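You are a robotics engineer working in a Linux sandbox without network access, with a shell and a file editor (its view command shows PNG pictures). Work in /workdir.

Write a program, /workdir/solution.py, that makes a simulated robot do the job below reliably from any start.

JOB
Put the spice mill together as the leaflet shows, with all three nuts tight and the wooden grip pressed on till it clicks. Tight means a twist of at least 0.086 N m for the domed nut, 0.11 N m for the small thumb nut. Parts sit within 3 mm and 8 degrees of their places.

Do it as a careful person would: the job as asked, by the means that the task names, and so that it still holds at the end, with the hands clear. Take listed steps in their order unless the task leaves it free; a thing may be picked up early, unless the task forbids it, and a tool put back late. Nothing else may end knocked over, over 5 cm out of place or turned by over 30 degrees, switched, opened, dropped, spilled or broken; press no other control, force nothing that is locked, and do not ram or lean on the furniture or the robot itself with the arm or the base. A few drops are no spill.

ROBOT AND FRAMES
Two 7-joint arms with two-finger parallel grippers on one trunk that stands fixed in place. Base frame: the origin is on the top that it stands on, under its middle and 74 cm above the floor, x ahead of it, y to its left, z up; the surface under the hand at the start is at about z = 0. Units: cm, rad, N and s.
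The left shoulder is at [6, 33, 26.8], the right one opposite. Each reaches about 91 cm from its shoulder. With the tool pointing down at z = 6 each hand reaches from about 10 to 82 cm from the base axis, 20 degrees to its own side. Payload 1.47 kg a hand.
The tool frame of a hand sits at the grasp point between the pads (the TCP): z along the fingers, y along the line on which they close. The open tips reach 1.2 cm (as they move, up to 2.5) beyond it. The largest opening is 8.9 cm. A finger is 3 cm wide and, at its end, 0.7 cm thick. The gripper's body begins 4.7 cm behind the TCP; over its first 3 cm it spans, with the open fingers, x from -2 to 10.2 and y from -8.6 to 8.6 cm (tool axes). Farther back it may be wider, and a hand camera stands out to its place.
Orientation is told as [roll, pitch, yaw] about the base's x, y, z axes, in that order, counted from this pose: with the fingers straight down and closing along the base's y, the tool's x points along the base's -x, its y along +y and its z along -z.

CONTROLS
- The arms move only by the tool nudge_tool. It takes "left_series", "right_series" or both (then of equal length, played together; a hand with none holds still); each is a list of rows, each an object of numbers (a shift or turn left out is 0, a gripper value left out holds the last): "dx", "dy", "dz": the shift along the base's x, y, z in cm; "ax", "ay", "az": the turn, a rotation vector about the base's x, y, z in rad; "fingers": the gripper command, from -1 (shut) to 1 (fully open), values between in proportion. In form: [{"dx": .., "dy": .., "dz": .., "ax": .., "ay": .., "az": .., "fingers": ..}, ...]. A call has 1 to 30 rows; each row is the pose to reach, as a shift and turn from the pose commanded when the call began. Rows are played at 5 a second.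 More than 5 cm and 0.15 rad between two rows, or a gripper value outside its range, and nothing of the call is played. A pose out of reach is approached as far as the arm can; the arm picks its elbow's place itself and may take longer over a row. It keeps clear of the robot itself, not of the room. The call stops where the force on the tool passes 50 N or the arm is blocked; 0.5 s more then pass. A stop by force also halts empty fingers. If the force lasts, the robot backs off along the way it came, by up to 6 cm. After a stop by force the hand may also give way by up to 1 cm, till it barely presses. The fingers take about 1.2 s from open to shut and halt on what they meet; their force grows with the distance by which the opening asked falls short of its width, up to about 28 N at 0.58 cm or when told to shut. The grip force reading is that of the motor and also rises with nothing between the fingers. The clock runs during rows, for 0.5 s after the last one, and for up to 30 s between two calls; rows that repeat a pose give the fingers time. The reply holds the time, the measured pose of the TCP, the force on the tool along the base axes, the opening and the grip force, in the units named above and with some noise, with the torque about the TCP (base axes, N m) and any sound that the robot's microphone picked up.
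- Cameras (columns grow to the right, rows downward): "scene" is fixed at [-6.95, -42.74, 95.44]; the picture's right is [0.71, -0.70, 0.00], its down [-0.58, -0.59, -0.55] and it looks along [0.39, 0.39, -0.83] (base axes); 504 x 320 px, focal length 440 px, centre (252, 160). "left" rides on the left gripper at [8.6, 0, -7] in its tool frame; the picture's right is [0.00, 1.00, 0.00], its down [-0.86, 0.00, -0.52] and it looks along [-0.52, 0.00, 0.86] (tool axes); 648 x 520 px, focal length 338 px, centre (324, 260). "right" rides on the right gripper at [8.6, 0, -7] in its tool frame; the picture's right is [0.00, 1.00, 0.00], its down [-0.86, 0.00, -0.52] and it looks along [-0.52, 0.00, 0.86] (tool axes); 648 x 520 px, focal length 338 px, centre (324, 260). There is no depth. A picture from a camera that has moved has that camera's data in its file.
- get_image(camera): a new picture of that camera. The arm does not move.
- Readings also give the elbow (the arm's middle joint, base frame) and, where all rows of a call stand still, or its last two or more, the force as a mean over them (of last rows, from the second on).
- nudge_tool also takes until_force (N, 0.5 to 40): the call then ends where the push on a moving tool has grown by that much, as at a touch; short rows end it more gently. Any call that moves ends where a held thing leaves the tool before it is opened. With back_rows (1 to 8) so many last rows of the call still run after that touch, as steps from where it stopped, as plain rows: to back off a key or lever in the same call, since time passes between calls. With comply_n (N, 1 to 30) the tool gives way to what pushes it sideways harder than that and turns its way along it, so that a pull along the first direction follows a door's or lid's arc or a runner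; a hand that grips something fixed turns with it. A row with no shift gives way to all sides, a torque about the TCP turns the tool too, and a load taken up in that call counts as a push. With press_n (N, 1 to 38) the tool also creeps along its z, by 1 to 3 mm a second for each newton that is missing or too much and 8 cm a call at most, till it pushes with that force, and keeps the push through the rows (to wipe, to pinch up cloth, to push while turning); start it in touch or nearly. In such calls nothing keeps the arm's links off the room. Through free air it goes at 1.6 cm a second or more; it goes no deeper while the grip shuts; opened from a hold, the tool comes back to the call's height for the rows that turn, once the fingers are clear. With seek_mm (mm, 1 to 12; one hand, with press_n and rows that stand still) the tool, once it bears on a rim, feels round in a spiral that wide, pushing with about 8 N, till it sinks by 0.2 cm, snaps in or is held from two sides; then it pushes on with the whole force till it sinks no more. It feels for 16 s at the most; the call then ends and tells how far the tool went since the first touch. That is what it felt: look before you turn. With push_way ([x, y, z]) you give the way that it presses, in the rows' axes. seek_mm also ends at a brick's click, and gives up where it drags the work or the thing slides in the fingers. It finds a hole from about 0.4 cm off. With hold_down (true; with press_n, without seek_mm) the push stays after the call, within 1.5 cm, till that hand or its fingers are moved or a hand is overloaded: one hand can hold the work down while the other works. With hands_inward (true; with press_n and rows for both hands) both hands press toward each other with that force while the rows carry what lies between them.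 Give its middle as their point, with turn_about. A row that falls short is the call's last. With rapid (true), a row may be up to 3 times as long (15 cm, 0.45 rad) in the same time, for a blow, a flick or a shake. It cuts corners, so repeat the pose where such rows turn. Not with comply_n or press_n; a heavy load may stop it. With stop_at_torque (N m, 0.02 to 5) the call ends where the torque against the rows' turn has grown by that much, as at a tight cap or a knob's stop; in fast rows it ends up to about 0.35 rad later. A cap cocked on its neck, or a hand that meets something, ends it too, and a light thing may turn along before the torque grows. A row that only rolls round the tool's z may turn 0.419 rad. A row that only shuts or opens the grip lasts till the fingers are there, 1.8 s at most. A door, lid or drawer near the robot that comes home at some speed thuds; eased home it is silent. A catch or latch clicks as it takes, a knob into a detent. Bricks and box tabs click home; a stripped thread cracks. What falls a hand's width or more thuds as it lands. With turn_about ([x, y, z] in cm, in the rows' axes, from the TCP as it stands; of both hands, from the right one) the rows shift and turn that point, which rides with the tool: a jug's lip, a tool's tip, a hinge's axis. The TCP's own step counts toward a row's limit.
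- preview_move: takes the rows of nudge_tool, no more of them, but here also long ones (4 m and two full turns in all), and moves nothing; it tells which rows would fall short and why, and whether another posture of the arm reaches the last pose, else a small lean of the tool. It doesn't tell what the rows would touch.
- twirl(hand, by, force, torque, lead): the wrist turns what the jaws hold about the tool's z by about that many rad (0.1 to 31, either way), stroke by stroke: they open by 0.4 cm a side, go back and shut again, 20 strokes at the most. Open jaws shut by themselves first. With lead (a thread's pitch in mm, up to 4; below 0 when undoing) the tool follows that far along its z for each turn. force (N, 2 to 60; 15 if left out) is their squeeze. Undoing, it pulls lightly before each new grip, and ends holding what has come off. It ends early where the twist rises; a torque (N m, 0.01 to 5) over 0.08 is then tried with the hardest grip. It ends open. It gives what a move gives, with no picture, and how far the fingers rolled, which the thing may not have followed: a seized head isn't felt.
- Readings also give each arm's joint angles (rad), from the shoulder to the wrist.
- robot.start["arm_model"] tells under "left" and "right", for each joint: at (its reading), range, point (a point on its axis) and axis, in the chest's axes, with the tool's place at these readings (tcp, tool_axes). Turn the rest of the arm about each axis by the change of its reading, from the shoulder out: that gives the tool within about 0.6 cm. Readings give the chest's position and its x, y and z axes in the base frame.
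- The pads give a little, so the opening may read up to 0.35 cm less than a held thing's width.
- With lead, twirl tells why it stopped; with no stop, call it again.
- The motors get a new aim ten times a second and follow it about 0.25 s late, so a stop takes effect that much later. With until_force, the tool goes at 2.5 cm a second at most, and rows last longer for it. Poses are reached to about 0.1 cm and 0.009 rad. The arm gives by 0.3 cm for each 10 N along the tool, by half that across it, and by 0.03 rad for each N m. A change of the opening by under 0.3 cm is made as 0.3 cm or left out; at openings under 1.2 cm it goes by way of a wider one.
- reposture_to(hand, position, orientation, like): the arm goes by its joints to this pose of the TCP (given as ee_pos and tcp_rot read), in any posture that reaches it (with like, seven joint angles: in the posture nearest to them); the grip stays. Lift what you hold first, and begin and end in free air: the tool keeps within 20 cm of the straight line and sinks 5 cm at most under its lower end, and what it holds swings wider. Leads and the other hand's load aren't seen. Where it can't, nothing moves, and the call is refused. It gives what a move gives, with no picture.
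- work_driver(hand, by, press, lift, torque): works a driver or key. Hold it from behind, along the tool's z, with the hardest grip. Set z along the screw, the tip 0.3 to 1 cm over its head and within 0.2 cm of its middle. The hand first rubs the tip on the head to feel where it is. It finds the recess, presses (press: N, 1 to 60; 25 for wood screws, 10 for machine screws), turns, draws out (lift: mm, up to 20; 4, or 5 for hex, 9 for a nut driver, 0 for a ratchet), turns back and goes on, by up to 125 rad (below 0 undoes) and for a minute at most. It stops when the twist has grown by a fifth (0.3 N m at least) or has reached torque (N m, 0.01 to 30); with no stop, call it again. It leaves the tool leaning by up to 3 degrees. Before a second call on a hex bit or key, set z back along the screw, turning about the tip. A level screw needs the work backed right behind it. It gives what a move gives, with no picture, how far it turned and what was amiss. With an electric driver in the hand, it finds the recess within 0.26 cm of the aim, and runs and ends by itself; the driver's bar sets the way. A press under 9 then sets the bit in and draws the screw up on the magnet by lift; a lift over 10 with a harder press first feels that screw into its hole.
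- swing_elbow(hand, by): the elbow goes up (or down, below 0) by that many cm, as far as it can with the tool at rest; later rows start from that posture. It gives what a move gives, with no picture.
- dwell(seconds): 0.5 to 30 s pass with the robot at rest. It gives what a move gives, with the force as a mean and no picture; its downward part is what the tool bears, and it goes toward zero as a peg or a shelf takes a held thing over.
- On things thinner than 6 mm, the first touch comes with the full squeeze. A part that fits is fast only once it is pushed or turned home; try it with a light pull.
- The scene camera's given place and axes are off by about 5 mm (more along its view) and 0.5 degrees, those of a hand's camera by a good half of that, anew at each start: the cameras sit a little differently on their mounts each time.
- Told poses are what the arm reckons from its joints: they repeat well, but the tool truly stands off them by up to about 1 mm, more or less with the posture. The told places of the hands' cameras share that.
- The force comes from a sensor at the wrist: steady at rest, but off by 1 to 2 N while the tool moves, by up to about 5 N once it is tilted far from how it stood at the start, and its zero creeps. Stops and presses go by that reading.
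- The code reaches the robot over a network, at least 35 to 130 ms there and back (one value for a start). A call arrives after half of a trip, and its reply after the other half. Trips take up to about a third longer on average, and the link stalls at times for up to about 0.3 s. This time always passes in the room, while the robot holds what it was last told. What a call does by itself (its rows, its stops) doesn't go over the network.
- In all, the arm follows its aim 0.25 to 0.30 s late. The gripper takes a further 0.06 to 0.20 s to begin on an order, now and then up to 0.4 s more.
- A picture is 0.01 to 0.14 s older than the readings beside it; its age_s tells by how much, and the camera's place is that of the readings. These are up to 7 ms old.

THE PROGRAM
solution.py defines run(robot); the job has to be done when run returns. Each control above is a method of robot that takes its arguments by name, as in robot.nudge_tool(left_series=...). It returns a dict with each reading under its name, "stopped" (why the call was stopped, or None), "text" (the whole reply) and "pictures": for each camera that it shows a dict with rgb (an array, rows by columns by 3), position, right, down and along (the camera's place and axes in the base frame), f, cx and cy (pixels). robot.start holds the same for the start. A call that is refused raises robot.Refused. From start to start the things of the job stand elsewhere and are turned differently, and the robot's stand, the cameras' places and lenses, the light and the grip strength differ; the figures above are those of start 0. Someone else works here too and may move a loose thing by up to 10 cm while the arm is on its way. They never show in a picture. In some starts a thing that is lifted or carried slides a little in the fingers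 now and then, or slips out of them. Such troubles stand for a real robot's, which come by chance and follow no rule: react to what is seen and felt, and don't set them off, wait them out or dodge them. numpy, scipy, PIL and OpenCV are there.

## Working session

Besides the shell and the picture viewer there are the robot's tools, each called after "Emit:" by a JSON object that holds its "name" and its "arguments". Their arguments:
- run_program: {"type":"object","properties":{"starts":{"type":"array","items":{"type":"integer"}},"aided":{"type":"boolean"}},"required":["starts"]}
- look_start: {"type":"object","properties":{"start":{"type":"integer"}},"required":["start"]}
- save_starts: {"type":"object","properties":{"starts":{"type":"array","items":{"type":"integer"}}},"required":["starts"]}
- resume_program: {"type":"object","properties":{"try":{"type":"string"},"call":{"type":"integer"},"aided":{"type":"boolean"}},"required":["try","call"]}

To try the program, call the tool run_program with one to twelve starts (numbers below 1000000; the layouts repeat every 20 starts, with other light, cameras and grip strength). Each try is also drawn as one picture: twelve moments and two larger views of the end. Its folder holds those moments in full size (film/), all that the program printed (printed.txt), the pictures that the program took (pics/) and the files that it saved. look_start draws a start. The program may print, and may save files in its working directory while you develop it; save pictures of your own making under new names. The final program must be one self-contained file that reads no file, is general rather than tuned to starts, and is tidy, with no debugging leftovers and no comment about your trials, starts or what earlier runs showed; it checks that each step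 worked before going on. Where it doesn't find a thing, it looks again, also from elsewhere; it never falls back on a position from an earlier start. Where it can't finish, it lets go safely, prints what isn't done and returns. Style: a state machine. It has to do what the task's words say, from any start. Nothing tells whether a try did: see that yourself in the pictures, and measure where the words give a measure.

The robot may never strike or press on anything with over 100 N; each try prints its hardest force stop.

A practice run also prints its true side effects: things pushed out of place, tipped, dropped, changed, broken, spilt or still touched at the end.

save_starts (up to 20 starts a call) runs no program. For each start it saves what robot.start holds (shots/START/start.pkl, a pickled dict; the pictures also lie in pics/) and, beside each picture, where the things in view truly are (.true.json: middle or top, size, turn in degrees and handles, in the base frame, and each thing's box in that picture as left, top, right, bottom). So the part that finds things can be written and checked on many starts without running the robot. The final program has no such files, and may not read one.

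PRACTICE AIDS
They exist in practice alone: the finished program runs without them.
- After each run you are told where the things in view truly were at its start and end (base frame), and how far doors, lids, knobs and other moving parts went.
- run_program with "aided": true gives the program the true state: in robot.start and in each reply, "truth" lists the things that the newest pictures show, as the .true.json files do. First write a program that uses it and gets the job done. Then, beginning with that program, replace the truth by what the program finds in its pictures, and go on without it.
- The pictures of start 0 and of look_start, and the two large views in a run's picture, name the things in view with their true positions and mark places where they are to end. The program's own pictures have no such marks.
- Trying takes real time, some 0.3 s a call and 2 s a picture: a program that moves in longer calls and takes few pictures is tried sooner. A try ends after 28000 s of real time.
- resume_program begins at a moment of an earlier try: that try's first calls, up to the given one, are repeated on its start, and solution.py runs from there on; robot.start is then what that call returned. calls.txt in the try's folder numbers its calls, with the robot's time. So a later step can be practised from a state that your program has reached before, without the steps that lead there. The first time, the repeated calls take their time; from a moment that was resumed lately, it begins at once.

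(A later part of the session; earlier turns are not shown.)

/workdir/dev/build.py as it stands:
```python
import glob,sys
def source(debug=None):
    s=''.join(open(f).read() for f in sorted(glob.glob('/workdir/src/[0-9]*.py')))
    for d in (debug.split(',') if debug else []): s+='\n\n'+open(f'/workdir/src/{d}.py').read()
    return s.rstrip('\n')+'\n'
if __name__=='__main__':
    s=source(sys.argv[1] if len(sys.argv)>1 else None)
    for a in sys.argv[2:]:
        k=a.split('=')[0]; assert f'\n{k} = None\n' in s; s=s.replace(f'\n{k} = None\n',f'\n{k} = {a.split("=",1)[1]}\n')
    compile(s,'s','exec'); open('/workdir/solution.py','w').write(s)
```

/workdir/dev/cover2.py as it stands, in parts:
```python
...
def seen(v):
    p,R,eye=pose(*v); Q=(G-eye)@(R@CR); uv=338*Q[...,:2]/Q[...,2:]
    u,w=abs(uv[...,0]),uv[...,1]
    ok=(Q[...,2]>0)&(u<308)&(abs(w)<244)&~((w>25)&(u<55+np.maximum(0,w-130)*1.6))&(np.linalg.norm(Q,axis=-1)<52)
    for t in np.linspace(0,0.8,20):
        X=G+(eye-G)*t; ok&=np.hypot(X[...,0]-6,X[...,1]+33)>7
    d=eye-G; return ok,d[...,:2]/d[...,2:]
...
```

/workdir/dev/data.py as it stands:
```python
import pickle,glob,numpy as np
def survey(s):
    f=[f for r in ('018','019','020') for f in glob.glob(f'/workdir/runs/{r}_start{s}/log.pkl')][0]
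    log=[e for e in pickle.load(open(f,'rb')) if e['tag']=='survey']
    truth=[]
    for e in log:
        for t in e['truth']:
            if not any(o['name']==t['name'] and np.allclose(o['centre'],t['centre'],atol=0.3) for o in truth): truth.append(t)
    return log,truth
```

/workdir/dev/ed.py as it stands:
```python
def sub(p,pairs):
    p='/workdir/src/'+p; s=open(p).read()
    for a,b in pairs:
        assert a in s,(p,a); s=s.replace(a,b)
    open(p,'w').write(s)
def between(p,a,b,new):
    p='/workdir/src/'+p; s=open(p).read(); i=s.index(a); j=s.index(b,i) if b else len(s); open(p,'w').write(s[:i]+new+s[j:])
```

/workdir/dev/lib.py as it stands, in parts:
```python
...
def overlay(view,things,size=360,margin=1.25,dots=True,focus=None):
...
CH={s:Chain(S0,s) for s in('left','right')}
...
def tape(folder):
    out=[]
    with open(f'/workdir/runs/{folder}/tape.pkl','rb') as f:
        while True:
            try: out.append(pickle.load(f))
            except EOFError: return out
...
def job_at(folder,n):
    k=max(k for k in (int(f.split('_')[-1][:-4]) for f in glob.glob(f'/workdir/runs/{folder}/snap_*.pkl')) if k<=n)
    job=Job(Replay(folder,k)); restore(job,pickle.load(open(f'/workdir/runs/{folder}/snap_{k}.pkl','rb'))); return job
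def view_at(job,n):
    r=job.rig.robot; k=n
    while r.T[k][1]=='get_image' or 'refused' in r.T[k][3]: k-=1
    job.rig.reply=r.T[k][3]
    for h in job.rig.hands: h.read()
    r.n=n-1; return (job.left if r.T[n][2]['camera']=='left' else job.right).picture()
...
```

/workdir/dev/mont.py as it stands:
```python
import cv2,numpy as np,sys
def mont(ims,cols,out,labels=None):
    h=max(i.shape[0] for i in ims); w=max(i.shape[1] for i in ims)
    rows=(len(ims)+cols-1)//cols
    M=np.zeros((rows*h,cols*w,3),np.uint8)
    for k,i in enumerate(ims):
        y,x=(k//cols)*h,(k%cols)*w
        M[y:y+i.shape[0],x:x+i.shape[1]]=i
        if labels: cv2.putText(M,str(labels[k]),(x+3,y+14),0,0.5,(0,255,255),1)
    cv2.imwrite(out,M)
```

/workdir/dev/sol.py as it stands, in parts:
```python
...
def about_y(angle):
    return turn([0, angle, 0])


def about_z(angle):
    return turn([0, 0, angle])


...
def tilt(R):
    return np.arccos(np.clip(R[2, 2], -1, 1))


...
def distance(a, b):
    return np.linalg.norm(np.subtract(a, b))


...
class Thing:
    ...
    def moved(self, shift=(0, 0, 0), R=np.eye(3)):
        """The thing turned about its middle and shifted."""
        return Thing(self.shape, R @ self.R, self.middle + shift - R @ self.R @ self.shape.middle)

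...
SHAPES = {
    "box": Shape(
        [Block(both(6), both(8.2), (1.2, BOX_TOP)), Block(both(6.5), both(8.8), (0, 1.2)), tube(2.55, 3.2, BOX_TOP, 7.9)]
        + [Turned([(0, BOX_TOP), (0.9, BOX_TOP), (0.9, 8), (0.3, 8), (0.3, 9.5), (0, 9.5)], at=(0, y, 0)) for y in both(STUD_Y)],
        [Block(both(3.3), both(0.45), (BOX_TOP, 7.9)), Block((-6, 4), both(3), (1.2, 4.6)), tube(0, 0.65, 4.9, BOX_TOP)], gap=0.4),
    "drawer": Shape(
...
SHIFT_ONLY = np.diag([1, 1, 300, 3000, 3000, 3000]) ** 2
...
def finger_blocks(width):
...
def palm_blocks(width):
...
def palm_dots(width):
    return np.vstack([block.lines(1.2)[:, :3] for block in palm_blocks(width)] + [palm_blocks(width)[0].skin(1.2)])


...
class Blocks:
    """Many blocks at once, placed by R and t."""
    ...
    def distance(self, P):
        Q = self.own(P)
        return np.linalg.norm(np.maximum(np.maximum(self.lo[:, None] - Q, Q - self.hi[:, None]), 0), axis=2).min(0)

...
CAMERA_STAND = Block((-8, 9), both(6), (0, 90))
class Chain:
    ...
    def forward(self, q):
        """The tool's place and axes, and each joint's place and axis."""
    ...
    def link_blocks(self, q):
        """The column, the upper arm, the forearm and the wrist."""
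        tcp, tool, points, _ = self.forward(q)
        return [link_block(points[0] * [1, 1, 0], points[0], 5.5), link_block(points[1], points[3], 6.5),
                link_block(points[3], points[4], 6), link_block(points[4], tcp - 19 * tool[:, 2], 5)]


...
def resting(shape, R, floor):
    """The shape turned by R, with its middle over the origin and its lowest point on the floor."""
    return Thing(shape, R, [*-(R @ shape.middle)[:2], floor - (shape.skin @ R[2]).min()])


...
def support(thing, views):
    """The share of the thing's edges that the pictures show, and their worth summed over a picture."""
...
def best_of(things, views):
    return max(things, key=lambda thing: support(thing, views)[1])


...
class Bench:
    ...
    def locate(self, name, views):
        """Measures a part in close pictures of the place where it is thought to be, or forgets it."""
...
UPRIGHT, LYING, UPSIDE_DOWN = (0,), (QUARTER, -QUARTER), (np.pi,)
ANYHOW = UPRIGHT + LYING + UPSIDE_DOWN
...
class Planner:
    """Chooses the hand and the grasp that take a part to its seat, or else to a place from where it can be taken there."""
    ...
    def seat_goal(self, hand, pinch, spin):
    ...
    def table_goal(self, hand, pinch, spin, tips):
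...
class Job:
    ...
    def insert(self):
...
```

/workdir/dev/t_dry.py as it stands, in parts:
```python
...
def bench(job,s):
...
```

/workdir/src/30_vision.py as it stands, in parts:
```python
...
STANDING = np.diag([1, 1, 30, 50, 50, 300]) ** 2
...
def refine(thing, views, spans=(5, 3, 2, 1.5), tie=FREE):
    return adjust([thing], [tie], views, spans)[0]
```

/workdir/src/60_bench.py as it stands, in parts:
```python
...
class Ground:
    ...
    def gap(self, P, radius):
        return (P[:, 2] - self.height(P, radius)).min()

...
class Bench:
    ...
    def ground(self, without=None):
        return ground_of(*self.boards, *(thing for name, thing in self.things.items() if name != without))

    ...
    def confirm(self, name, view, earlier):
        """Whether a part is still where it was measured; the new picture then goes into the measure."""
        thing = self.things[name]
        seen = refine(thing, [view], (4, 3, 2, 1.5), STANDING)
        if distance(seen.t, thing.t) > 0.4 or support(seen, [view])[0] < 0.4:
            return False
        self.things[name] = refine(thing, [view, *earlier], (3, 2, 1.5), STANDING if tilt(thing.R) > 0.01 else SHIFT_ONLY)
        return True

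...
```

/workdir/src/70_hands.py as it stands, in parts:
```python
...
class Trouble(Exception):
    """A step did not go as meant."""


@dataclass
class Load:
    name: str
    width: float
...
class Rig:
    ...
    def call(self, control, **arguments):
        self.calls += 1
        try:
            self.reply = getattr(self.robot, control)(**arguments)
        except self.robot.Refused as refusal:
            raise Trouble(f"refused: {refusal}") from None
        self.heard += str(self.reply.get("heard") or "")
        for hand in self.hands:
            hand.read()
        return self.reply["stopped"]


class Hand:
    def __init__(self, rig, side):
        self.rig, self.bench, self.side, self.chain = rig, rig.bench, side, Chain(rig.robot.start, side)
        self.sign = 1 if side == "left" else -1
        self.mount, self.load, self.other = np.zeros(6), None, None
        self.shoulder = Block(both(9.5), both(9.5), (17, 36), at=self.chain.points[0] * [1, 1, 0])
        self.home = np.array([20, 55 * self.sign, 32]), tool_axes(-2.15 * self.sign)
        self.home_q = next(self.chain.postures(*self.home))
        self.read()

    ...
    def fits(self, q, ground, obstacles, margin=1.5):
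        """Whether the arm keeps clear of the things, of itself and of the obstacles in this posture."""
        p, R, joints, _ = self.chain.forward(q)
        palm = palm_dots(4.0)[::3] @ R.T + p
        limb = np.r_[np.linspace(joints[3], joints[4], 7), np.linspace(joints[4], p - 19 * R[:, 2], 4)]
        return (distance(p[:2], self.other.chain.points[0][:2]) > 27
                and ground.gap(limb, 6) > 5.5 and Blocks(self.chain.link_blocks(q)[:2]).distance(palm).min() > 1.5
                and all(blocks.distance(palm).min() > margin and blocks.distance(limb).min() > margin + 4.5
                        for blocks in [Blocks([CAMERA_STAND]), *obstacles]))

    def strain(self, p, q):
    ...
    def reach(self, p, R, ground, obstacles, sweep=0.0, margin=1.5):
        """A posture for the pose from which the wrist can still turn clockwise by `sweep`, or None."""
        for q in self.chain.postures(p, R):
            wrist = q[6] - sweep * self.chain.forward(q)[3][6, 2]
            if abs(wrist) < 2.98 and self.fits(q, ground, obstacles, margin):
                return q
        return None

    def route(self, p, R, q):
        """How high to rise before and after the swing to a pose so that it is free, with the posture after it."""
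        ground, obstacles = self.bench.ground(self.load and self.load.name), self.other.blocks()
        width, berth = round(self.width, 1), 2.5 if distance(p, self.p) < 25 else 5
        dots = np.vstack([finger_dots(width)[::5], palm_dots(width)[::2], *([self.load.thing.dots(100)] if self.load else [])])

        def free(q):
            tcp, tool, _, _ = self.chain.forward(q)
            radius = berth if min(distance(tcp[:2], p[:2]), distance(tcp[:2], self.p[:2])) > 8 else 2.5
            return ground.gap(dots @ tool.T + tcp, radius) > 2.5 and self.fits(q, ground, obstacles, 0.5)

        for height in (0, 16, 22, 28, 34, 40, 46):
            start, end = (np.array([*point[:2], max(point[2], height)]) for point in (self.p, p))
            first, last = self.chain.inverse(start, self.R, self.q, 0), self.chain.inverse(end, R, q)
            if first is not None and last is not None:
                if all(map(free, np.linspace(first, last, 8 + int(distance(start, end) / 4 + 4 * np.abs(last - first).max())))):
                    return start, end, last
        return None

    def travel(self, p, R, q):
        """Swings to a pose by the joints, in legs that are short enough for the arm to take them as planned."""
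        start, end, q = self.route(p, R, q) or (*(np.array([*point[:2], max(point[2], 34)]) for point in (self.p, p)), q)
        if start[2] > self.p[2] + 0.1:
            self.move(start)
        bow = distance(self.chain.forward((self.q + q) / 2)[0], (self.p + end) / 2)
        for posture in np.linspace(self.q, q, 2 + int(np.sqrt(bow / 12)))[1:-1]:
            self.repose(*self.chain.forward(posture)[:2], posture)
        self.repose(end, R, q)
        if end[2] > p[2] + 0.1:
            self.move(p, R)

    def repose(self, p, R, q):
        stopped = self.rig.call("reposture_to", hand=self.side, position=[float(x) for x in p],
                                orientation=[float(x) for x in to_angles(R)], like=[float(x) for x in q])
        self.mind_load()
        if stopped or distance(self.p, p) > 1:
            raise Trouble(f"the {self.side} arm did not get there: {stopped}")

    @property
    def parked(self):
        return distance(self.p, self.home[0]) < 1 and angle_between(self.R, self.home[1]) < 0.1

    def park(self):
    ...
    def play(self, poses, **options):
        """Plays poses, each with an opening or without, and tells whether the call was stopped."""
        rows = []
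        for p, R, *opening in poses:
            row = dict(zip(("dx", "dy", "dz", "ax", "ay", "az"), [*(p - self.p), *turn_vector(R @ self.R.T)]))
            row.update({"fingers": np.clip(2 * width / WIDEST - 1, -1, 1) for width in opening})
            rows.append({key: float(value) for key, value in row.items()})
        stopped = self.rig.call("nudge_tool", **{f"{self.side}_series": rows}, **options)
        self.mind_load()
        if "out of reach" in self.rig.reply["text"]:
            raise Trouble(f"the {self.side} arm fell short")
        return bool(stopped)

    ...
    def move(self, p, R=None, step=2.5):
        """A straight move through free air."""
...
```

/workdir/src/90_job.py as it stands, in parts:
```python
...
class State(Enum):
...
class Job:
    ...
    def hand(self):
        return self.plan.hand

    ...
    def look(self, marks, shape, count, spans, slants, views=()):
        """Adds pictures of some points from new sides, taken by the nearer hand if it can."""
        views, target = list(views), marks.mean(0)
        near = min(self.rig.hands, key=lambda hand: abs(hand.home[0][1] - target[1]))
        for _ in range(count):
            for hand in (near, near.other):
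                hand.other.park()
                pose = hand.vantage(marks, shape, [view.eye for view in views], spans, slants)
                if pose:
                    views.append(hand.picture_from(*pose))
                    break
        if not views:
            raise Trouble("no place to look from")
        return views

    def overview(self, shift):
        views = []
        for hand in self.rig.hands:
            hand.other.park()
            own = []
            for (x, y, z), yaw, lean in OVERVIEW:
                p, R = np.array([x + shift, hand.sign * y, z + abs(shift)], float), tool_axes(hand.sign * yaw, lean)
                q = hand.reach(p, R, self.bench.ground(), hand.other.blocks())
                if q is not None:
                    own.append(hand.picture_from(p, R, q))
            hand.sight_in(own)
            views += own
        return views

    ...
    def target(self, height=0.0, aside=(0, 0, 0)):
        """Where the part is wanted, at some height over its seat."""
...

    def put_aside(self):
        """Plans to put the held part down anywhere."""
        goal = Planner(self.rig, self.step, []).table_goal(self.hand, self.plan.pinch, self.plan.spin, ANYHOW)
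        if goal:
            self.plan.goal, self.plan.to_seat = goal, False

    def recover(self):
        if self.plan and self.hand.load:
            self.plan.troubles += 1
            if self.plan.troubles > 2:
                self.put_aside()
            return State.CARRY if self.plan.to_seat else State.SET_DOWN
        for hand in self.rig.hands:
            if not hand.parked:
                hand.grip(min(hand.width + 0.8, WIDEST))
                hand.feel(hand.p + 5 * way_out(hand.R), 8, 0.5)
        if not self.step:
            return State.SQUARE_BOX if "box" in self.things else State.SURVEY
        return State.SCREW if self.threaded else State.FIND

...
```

```bash
cd /workdir; export OMP_NUM_THREADS=1; cat > dev/t_ref.py <<'E'
from lib import *
rows=[]
for f in sorted(glob.glob('/workdir/runs/*/tape.pkl')):
    name=f.split('/')[-2]
    if sys.argv[1:] and name<sys.argv[1]: continue
    try: T=tape(name)
    except Exception as e: continue
    last=None; seen=set()
    for n,c,a,r in T:
        if c=='reposture_to' and last is not None and 'like' in a:
            h=a['hand']; o='left' if h=='right' else 'right'
            q0=np.array(last[h+'_joint angles']); q1=np.array(a['like']); ref='refused' in r
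            key=(h,tuple(np.round(q0,1)),tuple(np.round(q1,1)))
            if key not in seen:
                seen.add(key)
                qo=np.array(last[o+'_joint angles']); po,Ro=CH[o].forward(qo)[:2]
                other=[Blocks(finger_blocks(4)+palm_blocks(4),Ro,po),Blocks(CH[o].link_blocks(qo))]
                d=[]
                for q in np.linspace(q0,q1,9)[1:]:
                    p,R,j,_=CH[h].forward(q); palm=palm_dots(4.0)[::3]@R.T+p
                    limb=np.r_[np.linspace(j[3],j[4],7),np.linspace(j[4],p-19*R[:,2],4)]
                    st=Blocks([CAMERA_STAND])
                    d.append([st.distance(palm).min(),st.distance(limb).min(),min(b.distance(palm).min() for b in other),min(b.distance(limb).min() for b in other),Blocks(CH[h].link_blocks(q)[:2]).distance(palm).min(),3.05-abs(q[6]),q[5],3.16-q[3]])
                rows.append((ref,name,n,np.min(d,0),np.array(d[-1]),q1,None if ref else np.array(r[h+'_joint angles'])))
        if 'left_ee_pos' in r: last=r
ok=np.array([r[3] for r in rows if not r[0]])
print(len(ok),'stand palm,limb; other palm,limb; own palm; q7 margin; q6; q4 margin')
for pc in (0,0.5,2,5): print(pc,np.percentile(ok,pc,axis=0))
for r in rows:
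    if r[0]: print(r[1],r[2],r[3],r[4],r[5])
dq=np.array([np.abs(r[5]-r[6]).max() for r in rows if not r[0]]); print('posture diff',np.percentile(dq,[50,90,99,100]))
for r in rows:
    if not r[0] and np.abs(r[5]-r[6]).max()>0.5: print('odd',r[1],r[2],r[5],r[6])
E
python dev/t_ref.py
```

```text
1568 stand palm,limb; other palm,limb; own palm; q7 margin; q6; q4 margin
0 [ 0.78  5.35  1.17  9.73  0.76  0.08 -0.81  0.09]
0.5 [ 1.87  6.61  4.2  10.34  1.82  0.27  0.59  0.13]
2 [ 3.55  7.78  6.01 15.82  4.86  0.56  0.73  0.27]
5 [ 5.17  9.33 13.39 20.91  6.31  0.57  0.81  0.36]
022_start1 118 [ 2.55 12.57 27.78 33.33  0.94  1.81  1.72  0.34] [ 2.55 12.57 27.78 33.33  1.54  1.81  1.95  0.34] [ 0.36 -1.65  0.55  2.82  0.51  1.95 -1.24]
022_start11 106 [ 1.17  9.41 28.42 33.53  0.9   2.43  1.46  0.09] [ 2.86 12.88 31.65 37.02  0.95  2.43  1.81  0.09] [ 1.08 -1.7   0.79  3.07  0.75  1.81 -0.62]
024_start0 271 [13.26 10.92  3.43 12.27 19.12  0.7   1.17  0.87] [13.26 10.92  3.43 12.27 30.64  0.7   1.17  1.67] [ 0.77  0.65  0.71  1.49 -0.45  1.17 -2.35]
024_start0 301 [20.11 12.61  2.61 10.29 19.82  1.2   0.88  0.88] [20.11 12.61  2.61 10.29 32.24  1.2   0.88  1.75] [ 0.82  0.91  0.68  1.41 -0.12  0.88  1.85]
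024_start0 308 [18.56 23.32 43.57 43.37  5.48  2.88  1.24  0.24] [21.84 26.96 52.1  45.03  5.48  3.02  1.24  0.24] [ 0.02 -0.38 -0.    2.92  0.01  1.24  0.03]
024_start0 319 [19.14  6.53  2.58 12.78 19.58  1.62  0.78  0.86] [19.14  6.53  2.58 12.78 31.66  1.62  0.78  1.57] [1.21 0.72 0.06 1.59 0.89 0.78 1.43]
024_start0 326 [18.96 23.72 44.17 43.75  4.08  2.89  1.22  0.17] [24.2  25.79 54.55 44.01  4.08  2.92  1.22  0.17] [-0.16 -0.48 -0.04  2.99  0.09  1.22  0.13]
024_start0 337 [19.11  6.32  1.66 12.56 19.29  1.35  0.76  0.85] [19.11  6.32  1.66 12.56 31.76  1.35  0.76  1.56] [ 1.21  0.71  0.06  1.6   0.88  0.76 -1.7 ]
024_start0 415 [20.2  13.81 19.65 29.92 28.11  1.35  0.9   1.26] [20.2  13.81 19.65 29.92 30.78  1.35  0.9   1.26] [ 0.93  0.34  0.    1.9  -0.    0.9  -1.7 ]
024_start4 35 [17.78 11.23  4.18 12.96 18.83  1.5   1.16  0.86] [17.78 11.23  4.18 12.96 31.77  1.5   1.16  1.66] [ 0.75  0.64  0.71  1.5  -0.44  1.16  1.55]
025_start0 272 [16.85 10.92  3.32 12.26 28.52  1.19  1.17  1.28] [16.85 10.92  3.32 12.26 31.25  1.19  1.17  1.67] [ 0.77  0.65  0.71  1.49 -0.45  1.17  1.86]
025_start0 474 [16.83 10.92  3.33 12.27 28.57  1.17  1.17  1.27] [16.83 10.92  3.33 12.27 31.23  1.17  1.17  1.67] [ 0.77  0.65  0.71  1.49 -0.45  1.17  1.88]
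026_start0 320 [ 6.69  6.02 13.63 15.45 17.28  0.15  1.53  1.15] [ 6.69  6.02 13.91 15.45 17.28  0.15  1.82  1.28] [ 1.21  0.39  0.04  1.88 -0.28  1.82  2.9 ]
026_start0 374 [ 0.    1.09  2.66 16.85 16.29  0.72 -0.95  0.63] [ 0.    1.09  2.66 16.85 28.75  1.72  0.02  0.76] [ 1.85 -0.53 -0.27  2.4   0.85  0.02 -1.33]
026_start0 377 [ 2.27  2.13  5.95 18.83 16.5   0.74 -0.94  0.65] [ 3.78  2.13  5.95 18.83 30.09  1.89  0.07  0.87] [ 1.82 -0.46 -0.33  2.29  1.05  0.07 -1.16]
026_start0 389 [10.   17.94 25.25 36.83 16.24  0.73 -0.93  0.62] [26.9  29.72 44.79 48.92 25.19  1.81  0.2   0.68] [ 0.77 -1.08 -0.3   2.48  0.97  0.2  -1.24]
posture diff [0.03 0.06 0.17 1.61]
odd 021_start6 264 [ 0.75 -0.08 -0.04  1.93  0.11  1.39 -2.35] [ 0.21 -0.45 -0.05  2.23  0.12  1.36 -1.49]
odd 024_start9 260 [ 0.86 -0.04 -0.    2.06 -0.    1.12 -1.79] [ 0.56 -0.94 -0.81  2.64 -0.66  1.31 -2.24]
odd 024_start9 455 [ 0.93  0.18  0.3   2.54 -1.02  0.78  2.51] [ 1.28 -0.38  0.05  2.23 -0.57  1.42  1.86]
odd 026_start0 325 [ 2.24 -1.63 -1.96  3.04  0.5  -0.81 -2.29] [ 1.27 -1.18 -0.35  2.93  0.33  0.52 -0.8 ]
```

```bash
cd /workdir; export OMP_NUM_THREADS=1; cat src/30_vision.py; python - <<'E'
import sys; sys.path.insert(0,'dev')
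from lib import *
job=job_at('026_start0',262)
v=[view_at(job,n) for n in (336,338,346,351)]
job.things['left thumb nut']=resting(SHAPES['thumb nut'],about_z(1.57)@about_y(1.57),0).moved([21,0,0])
print(job.bench.locate('left thumb nut',v[:3])); t=job.things['left thumb nut']; print(t.middle,tilt(t.R))
seen=refine(t,[v[3]],(4,3,2,1.5),STANDING); print(seen.middle,support(seen,[v[3]]),support(t,[v[3]]))
cv2.imwrite('/tmp/o.png',np.hstack([overlay(x,t,300,2) for x in v]+[overlay(v[3],seen,300,2,focus=t)]))
E
```

```text
# ---------------------------------------------------------------- pictures and fits

class View:
    """One picture with its camera, and the robot's body and the known things that may be in the way."""

    def __init__(self, picture, side, mount, body, things):
        self.side, self.rgb, self.body, self.things = side, picture["rgb"], body, things
        self.told = np.array(picture["position"], float), np.array([picture[k] for k in ("right", "down", "along")], float).T
        self.f, self.centre = picture["f"], np.array([picture["cx"], picture["cy"]]) - 0.5
        self.tone = cv2.GaussianBlur(np.sqrt(self.rgb.astype(np.float32) + 6), (0, 0), 0.7)
        self.set_mount(mount)

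    def set_mount(self, mount):
        eye, R = self.told
        self.mount, self.eye, self.R = mount, eye + R @ mount[:3], R @ turn(mount[3:])

    def project(self, P):
        Q = (P - self.eye) @ self.R
        return self.f * Q[..., :2] / np.maximum(Q[..., 2:], 0.01) + self.centre

    def rays(self, uv):
        flat = (uv - self.centre) / self.f
        return np.concatenate([flat, np.ones(flat.shape[:-1] + (1,))], -1) @ self.R.T

    def sees(self, P, shape=None):
        seen = (np.abs(self.project(P) - self.centre) < self.centre - 4).all(1)
        seen[seen] = in_sight(P[seen], self.eye, self.body, self.things, shape)
        return seen

    def colours(self, P, shape=None):
        """Logarithms of red, green and blue at those of the points that are in sight."""
        P = P[self.sees(P, shape)]
        return np.log(sample(self.rgb, self.project(P)[None])[0] + 8.0) if len(P) else np.zeros((0, 3))

    @cached_property
    def edgels(self):
        """The picture's edge pixels: their rays, the directions of the edges on a level plane, their strengths."""
        gx, gy = (cv2.Sobel(self.tone, cv2.CV_32F, *d, scale=0.125) for d in ((1, 0), (0, 1)))
        v, u = np.nonzero(cv2.Canny((200 * gx).astype(np.int16), (200 * gy).astype(np.int16), 25, 25, L2gradient=True))
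        gx, gy = gx[v, u], gy[v, u]
        across = 0.5 * np.arctan2(2 * (gx * gy).sum(1), (gx ** 2 - gy ** 2).sum(1))
        power = (gx ** 2 + gy ** 2).sum(1)
        return np.c_[u, v], np.c_[-np.sin(across), np.cos(across)], power / (power + 0.6)


def in_sight(P, eye, body, things, shape):
    """Which points, lying on the given shape, are hidden neither by the robot nor by other things."""
    seen = np.ones(len(P), bool)
    for screen in [*body, *(thing for thing in things.values() if thing.shape is not shape)]:
        if seen.any():
            seen[seen] = ~screen.hides(P[seen], eye)
    return seen


def sample(image, uv):
    uv = uv.astype(np.float32)
    return cv2.remap(image, uv[..., 0], uv[..., 1], cv2.INTER_LINEAR, borderMode=cv2.BORDER_REPLICATE)


def edges_seen(thing, view):
    """The thing's edges that a picture shows, in its own frame, with their lengths as seen."""
    eye = thing.own(view.eye)
    P, along, out, length, contour = thing.shape.edges(eye)
    seen = np.sqrt(np.maximum(1 - (along * unit(P - eye)).sum(1) ** 2, 0))
    keep = (seen > 0.25) & view.sees(thing.at(P + 0.05 * out), thing.shape)
    return P[keep], along[keep], out[keep], (length * seen)[keep], contour[keep]


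def outline(thing, view, edges=None):
    """The thing's edges in a picture: points, pixels, outward normals, lengths as seen, and which are contours."""
    P, along, out, length, contour = edges or edges_seen(thing, view)
    P, along, out = thing.at(P), along @ thing.R.T, out @ thing.R.T
    uv = view.project(P)
    normal = unit((view.project(P + 0.01 * along) - uv)[:, ::-1] * [1, -1])
    normal *= np.where(((view.project(P + 0.01 * out) - uv) * normal).sum(1) < 0, -1, 1)[:, None]
    return P, uv, normal, length, contour


def matches(thing, view, edges, span):
    """For each edge: its point, pixels moved per cm, the distance to the picture's edge, and a weight."""
    P, uv, normal, length, contour = outline(thing, view, edges)
    if len(P) < 3:
        return np.zeros((0, 8))
    s = np.arange(-span - 1, span + 1.01, 0.5)
    profile = sample(view.tone, uv[:, None] + normal[:, None] * s[:, None])
    slope, s = np.linalg.norm(profile[:, 2:] - profile[:, :-2], axis=2), s[1:-1]
    peak = (slope[:, 1:-1] >= slope[:, :-2]) & (slope[:, 1:-1] > slope[:, 2:])
    merit = peak * np.sqrt(slope[:, 1:-1]) * np.exp(-0.5 * (s[1:-1] / (0.8 * span)) ** 2)
    i, k, found = np.arange(len(P)), merit.argmax(1) + 1, merit.max(1) > 0
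    before, top, after = slope[i, k - 1], slope[i, k], slope[i, k + 1]
    offset = s[k] + 0.25 * (before - after) / np.minimum(before - 2 * top + after, -1e-6)
    weight = 4 * length * np.where(contour, 1, 0.6) * top ** 2 / (top ** 2 + 0.6)
    Q = (P - view.eye) @ view.R
    gain = (np.c_[normal, -(normal * Q[:, :2]).sum(1) / Q[:, 2]] * view.f / Q[:, 2:]) @ view.R.T
    return np.c_[P, gain, offset, weight][found]


def solve(J, offset, weight, span, stiffness, pull):
    x = np.zeros(J.shape[1])
    for scale in (1.0, 0.6, 0.35, 0.35):
        w = weight / (1 + ((offset - J @ x) / (scale * max(span, 2))) ** 2) ** 2
        x = np.linalg.solve(stiffness + (J.T * w) @ J, (J.T * w) @ offset - stiffness @ pull)
    return x


# Ties hold a fit to where it began: one over the variances of its shift and its turn.
FREE = np.diag([0.5, 0.5, 0.5, 1, 1, 1]) ** 2
LEVEL = np.diag([0.5, 0.5, 300, 3000, 3000, 1]) ** 2
STANDING = np.diag([1, 1, 30, 50, 50, 300]) ** 2
SHIFT_ONLY = np.diag([1, 1, 300, 3000, 3000, 3000]) ** 2
SWINGING = np.diag([1, 1, 3, 20, 20, 3]) ** 2

# How a camera's mount shifts its line of sight at the fingertips, where the line is well known.
AT_TIPS = np.array([[1, 0, 0, 0, 12, -1.4], [0, 1, -0.115, -12.2, 0, 0]])
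UNKNOWN_MOUNT = np.diag([3, 3, 3, 200, 200, 200]) ** 2 + 300 ** 2 * AT_TIPS.T @ AT_TIPS
KNOWN_MOUNT = np.diag([30, 30, 30, 400, 400, 400]) ** 2 + 300 ** 2 * AT_TIPS.T @ AT_TIPS


def fingertips(views, near):
    """The pixel between the ends of the black, nearly shut fingers, in pictures by one camera."""
    u, v = near.astype(int) - (50, 35)
    light = np.median([view.tone[v:v + 80, u:u + 100].mean(2) for view in views], 0)
    black, bright = np.percentile(light, [5, 70])
    dark = np.clip(2 - 3 * (light - black) / (bright - black), 0, 1)
    top = np.clip((dark.sum(1) > 15).argmax(), 4, 55)
    rows, columns = dark[top - 4:top + 6].sum(1), dark[top + 5:top + 25].sum(0)
    return np.array([u + columns @ np.arange(100) / columns.sum(), v + top + 5.5 - rows.sum() / rows[-1]])


def grip_tie(closing, axis, free_spin, free_pivot):
    """A held part may slide between the pads, and perhaps spin or pivot on them, but stays square to them."""
    frame = np.array([closing, np.cross(closing, axis), axis])
    shifts, turns = [40, 2, 2], [10 if free_pivot else 1500, 1500, 10 if free_spin else 1500]
    return block_diag(*(frame.T @ np.diag(tie) ** 2 @ frame for tie in (shifts, turns)))


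def adjust(things, ties, views, spans, mount_tie=None):
    """Moves things onto their edges in the pictures. With a tie for the cameras' mounts, these give way too."""
    sides = sorted({view.side for view in views}) if mount_tie is not None else []
    stiffness, first = block_diag(*ties, *[mount_tie] * len(sides)), things
    drift = np.zeros((len(sides), 6))
    for k, span in enumerate(spans):
        if k % 3 == 0:
            pairs = [(i, view, edges_seen(thing, view)) for i, thing in enumerate(things) for view in views]
        rows = []
        for i, view, edges in pairs:
            M = matches(things[i], view, edges, span)
            P, gain, J = M[:, :3], M[:, 3:6], np.zeros((len(M), len(things) + len(sides), 6))
            J[:, i] = np.c_[gain, np.cross(P - things[i].middle, gain)]
            if sides:
                J[:, len(things) + sides.index(view.side)] = -np.c_[gain @ view.R, np.cross(P - view.eye, gain) @ view.R]
            rows.append(np.c_[J.reshape(len(M), len(stiffness)), M[:, 6:]])
        A = np.vstack(rows)
        pull = [np.r_[a.middle - b.middle, turn_vector(a.R @ b.R.T)] for a, b in zip(things, first)]
        x = solve(A[:, :-2], A[:, -2], A[:, -1], span, stiffness, np.concatenate([*pull, *drift])).reshape(-1, 6)
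        things = [thing.moved(step[:3], turn(step[3:])) for thing, step in zip(things, x)]
        drift += x[len(things):]
        for view in views if sides else []:
            view.set_mount(view.mount + x[len(things) + sides.index(view.side)])
    return things


def refine(thing, views, spans=(5, 3, 2, 1.5), tie=FREE):
    return adjust([thing], [tie], views, spans)[0]


True
[21.17 -0.17  1.07] 1.5743753277266748
[21.1  -0.13  1.07] (np.float64(0.3017287596014975), np.float64(0.012797581183221792)) (np.float64(0.29319850341184633), np.float64(-0.0503733407082958))
```

View /tmp/o.png

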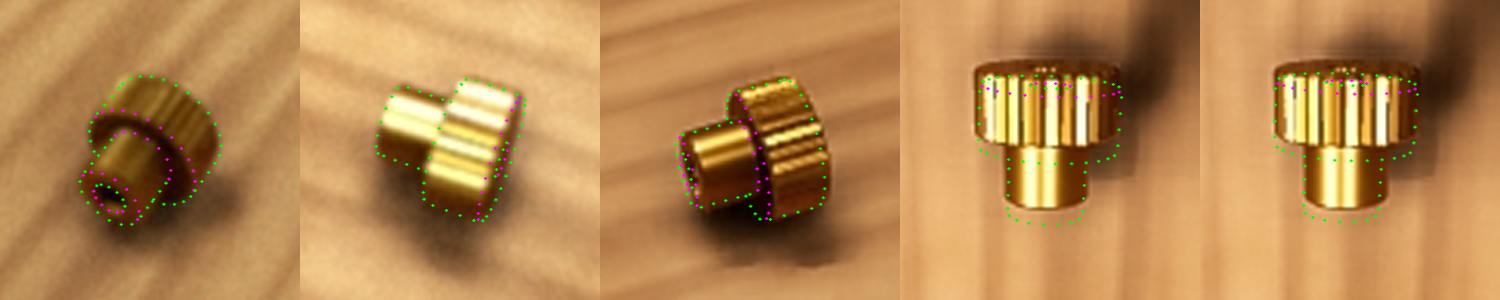

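```bash
cd /workdir; export OMP_NUM_THREADS=1; python - <<'E'
import sys; sys.path.insert(0,'dev')
from ed import *
sub('60_bench.py',[("""        seen = refine(thing, [view], (4, 3, 2, 1.5), STANDING)
""","""        seen = best_of([refine(thing, [view], (span, 4, 3, 2, 1.5), STANDING) for span in (4, 8, 12)], [view])
"""),("""refine(thing, [view, *earlier], (3, 2, 1.5), STANDING if""","""refine(seen, [view, *earlier], (4, 3, 2, 1.5), STANDING if""")])
sub('60_bench.py',[("""        thing = self.things[name]
        seen = best_of([refine(thing, [view], (span, 4, 3, 2, 1.5), STANDING) for span in (4, 8, 12)], [view])
        if distance(seen.t, thing.t) > 0.4 or""","""        thing = self.things[name]
        tie = STANDING if tilt(thing.R) > 0.01 else SHIFT_ONLY
        seen = best_of([refine(thing, [view], (span, 4, 3, 2, 1.5), tie) for span in (4, 8, 12)], [view])
        if distance(seen.t, thing.t) > 0.5 or"""),("""(4, 3, 2, 1.5), STANDING if tilt(thing.R) > 0.01 else SHIFT_ONLY)""","""(4, 3, 2, 1.5), tie)""")])
sub('40_body.py',[("""            if q is not None:
                yield q
""","""            if q is not None and q[1] > -1.4 and abs(q[2]) < 1.4 and abs(q[4]) < 1.7 and q[5] > 0.3:
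                yield q
""")])
sub('70_hands.py',[("""        self.mount, self.load, self.other = np.zeros(6), None, None
""","""        self.mount, self.load, self.other, self.barred = np.zeros(6), None, None, []
"""),
("""        return (distance(p[:2], self.other.chain.points[0][:2]) > 27
                and ground.gap(limb, 6) > 5.5 and Blocks(self.chain.link_blocks(q)[:2]).distance(palm).min() > 1.5
                and all(blocks.distance(palm).min() > margin and blocks.distance(limb).min() > margin + 4.5
                        for blocks in [Blocks([CAMERA_STAND]), *obstacles]))
""","""        return (distance(p[:2], self.other.chain.points[0][:2]) > 27 and ground.gap(limb, 6) > 5.5
                and Blocks(self.chain.link_blocks(q)[:2] + [CAMERA_STAND]).distance(palm).min() > 2
                and Blocks([CAMERA_STAND]).distance(limb).min() > 7
                and all(blocks.distance(palm).min() > margin and blocks.distance(limb).min() > margin + 4.5 for blocks in obstacles))
"""),
("""            if abs(wrist) < 2.98 and self.fits(q, ground, obstacles, margin):
""","""            if abs(wrist) < 2.98 and all(distance(q, bad) > 0.4 for bad in self.barred) and self.fits(q, ground, obstacles, margin):
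"""),
("""    def route(self, p, R, q):""","""    def route(self, p, R, q, least=0):"""),
("""        for height in (0, 16, 22, 28, 34, 40, 46):
""","""        for height in (height for height in (0, 16, 22, 28, 34, 40, 46) if height >= least):
"""),
])
between('70_hands.py','    def travel(self','    def repose(self','''    def travel(self, p, R, q):
        """Goes to a pose; where the robot refuses, on a higher way with shorter legs. A posture that fails is barred."""
        for least, bow in ((0, 12), (28, 4)):
            try:
                return self.swing(p, R, q, least, bow)
            except Shortfall as shortfall:
                reason = shortfall
        self.barred.append(q)
        raise reason

    def swing(self, p, R, q, least, most_bow):
        """Swings to a pose by the joints, in legs that are short enough for the arm to take them as planned."""
        start, end, q = self.route(p, R, q, least) or (*(np.array([*point[:2], max(point[2], 34)]) for point in (self.p, p)), q)
        if start[2] > self.p[2] + 0.1:
            self.move(start)
        bow = distance(self.chain.forward((self.q + q) / 2)[0], (self.p + end) / 2)
        for posture in np.linspace(self.q, q, 2 + int(np.sqrt(bow / most_bow)))[1:-1]:
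            self.repose(*self.chain.forward(posture)[:2], posture)
        self.repose(end, R, q)
        if end[2] > p[2] + 0.1:
            self.move(p, R)

''')
sub('70_hands.py',[('''    """A step did not go as meant."""
''','''    """A step did not go as meant."""


class Shortfall(Trouble):
    """The robot would not make a move, or not all of it."""
'''),('raise Trouble(f"refused: {refusal}")','raise Shortfall(f"refused: {refusal}")'),('raise Trouble(f"the {self.side} arm fell short")','raise Shortfall(f"the {self.side} arm fell short")')])
sub('90_job.py',[("key=lambda hand: abs(hand.home[0][1] - target[1]))","key=lambda hand: abs(hand.home[0][1] - target[1]) + 22 * hand.parked)")])
between('90_job.py','    def put_aside(self','        for hand in self.rig.hands:\n            if not hand.parked:','''    def replan(self, to_seat):
        """Looks for another way for the held part: to its seat, or else to the table."""
        plan, planner = self.plan, Planner(self.rig, self.step, [])
        seat = to_seat and planner.seat_goal(plan.hand, plan.pinch, plan.spin)
        goal = seat or planner.table_goal(plan.hand, plan.pinch, plan.spin, UPRIGHT) or planner.table_goal(plan.hand, plan.pinch, plan.spin, ANYHOW)
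        if goal:
            plan.goal, plan.to_seat = goal, bool(seat)

    def recover(self):
        if self.plan and self.hand.load:
            self.plan.troubles += 1
            self.replan(self.plan.to_seat and self.plan.troubles < 3)
            return State.CARRY if self.plan.to_seat else State.SET_DOWN
''')
sub('90_job.py',[("                    self.put_aside()\n","                    self.replan(False)\n")])
E
grep -n "def best_of" -A6 src/*.py; bash dev/dry_all.sh 0 5; python dev/build.py debug "RESUME=('024_start0',262)"
```

```text
src/50_search.py:140:def best_of(things, views):
src/50_search.py-141-    return max(things, key=lambda thing: support(thing, views)[1])
src/50_search.py-142-
src/50_search.py-143-
src/50_search.py-144-def tint(colours, wood):
src/50_search.py-145-    """Lightness, redness and yellowness against the table's wood."""
src/50_search.py-146-    return (colours - wood) @ np.array([[1 / 3, 1, 0], [1 / 3, -1, 1], [1 / 3, 0, -1]])
--- 0
The spice mill is put together.
drawe:l 0.8 l-0.2; spind:l 0.0 l0.0; cone:l 1.9 l-0.6 d0.6; ring:l 0.7 l-0.6; hoppe:l 1.0 l0.0; left :r>DOWN 0.8 l-0.6; left :r 0.4 l0.0; right:r>DOWN 0.7 l-0.2; right:l 0.1 l0.0; cover:r 0.4 l-0.2; colla:r 0.8 l-0.2; crank:r 0.1 l0.0; washe:r 1.3 l-0.4 o0.7; domed:r>DOWN 1.0 l0.4 d0.0; domed:l 0.1 l0.0; grip:l 4.1 l-0.6
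451 134 {'FIND': 4, 'CHOOSE': 42, 'CARRY': 7, 'CHECK': 1}
--- 5
The spice mill is put together.
drawe:l 0.8 l-0.2; spind:l 0.0 l0.0; cone:l 1.8 l-0.4 d1.1; ring:l 1.0 l-0.6; hoppe:l 1.1 l0.0; left :r>DOWN 1.2 l-0.6; left :r 0.4 l0.0; right:r>DOWN 1.3 l-1.8; right:l>DOWN 3.1 l-0.6; right:l 0.4 l0.0; cover:r 0.2 l-0.2; colla:r 0.5 l0.0; crank:r 1.5 l0.0; washe:r 1.3 l-0.4 o0.7; domed:l 0.5 l0.0; grip:r 1.4 l-1.0
446 135 {'FIND': 7, 'CHOOSE': 50, 'CARRY': 5}
```

Emit:
{"name": "resume_program", "arguments": {"try": "024_start0", "call": 262, "aided": true}}

```text
start 0: the program ran to its end; ended at 2004 s after 737 calls; force stops 0; side effects: none; picture: runs/027_start0/film.png
truly, at the start (base frame, cm): spice mill box middle [38.5, 3.7, 4.8], turned -88.0 degrees; spice drawer middle [25.6, 20.5, 2.4], turned -90.0 degrees; mill spindle middle [41.5, 19.3, 7.4], turned -90.0 degrees; cone burr middle [43.4, 24.7, 1.8], turned 61.0 degrees; ring burr middle [43.9, 38.1, 1.6], turned 84.0 degrees; red hopper middle [28.0, 32.0, 3.3], turned 0.0 degrees; hopper cover middle [33.4, -34.5, 1.9], turned 5.0 degrees; spacer collar middle [27.6, -20.4, 1.3], turned 171.0 degrees; iron crank middle [45.0, -28.3, 2.0], turned -2.0 degrees; crank washer middle [22.5, -15.0, 2.0], turned -90.0 degrees; small thumb nut middle [22.5, -25.8, 1.8], turned -90.0 degrees; small thumb nut middle [26.2, -29.9, 1.8], turned 74.0 degrees; domed nut middle [47.4, -16.2, 1.6], turned -80.0 degrees; wooden crank grip middle [44.2, -35.5, 1.3], turned -98.0 degrees; spice mill leaflet middle [58.4, 9.3, 13.3], turned -91.0 degrees; burr board middle [32.5, 26.5, 1.9], turned -90.0 degrees
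truly, at the end (base frame, cm): spice mill box middle [38.1, 3.8, 4.8], turned -89.0 degrees; spice drawer middle [35.9, 3.7, 2.8], turned -88.0 degrees; ring burr middle [38.0, 3.8, 8.2], turned 91.0 degrees; red hopper middle [38.1, 3.7, 10.5], turned 91.0 degrees; hopper cover middle [38.1, 3.6, 13.7], turned 62.0 degrees; spacer collar middle [38.1, 3.6, 15.5], turned -134.0 degrees; iron crank middle [37.9, -0.7, 17.1], turned -93.0 degrees; crank washer middle [38.1, 3.5, 17.2], turned 29.0 degrees; small thumb nut middle [37.8, 10.6, 9.5], turned 133.0 degrees; small thumb nut middle [38.2, -3.0, 9.5], turned -15.0 degrees; domed nut middle [38.2, 3.4, 18.4], turned -33.0 degrees; wooden crank grip middle [25.9, -3.2, 1.3], turned -25.0 degrees; burr board middle [32.5, 26.5, 1.9], turned -90.0 degrees
CARRY: refused: it found no way there; nothing moved
CARRY: refused: it found no way there; nothing moved
Not done: grip.
```

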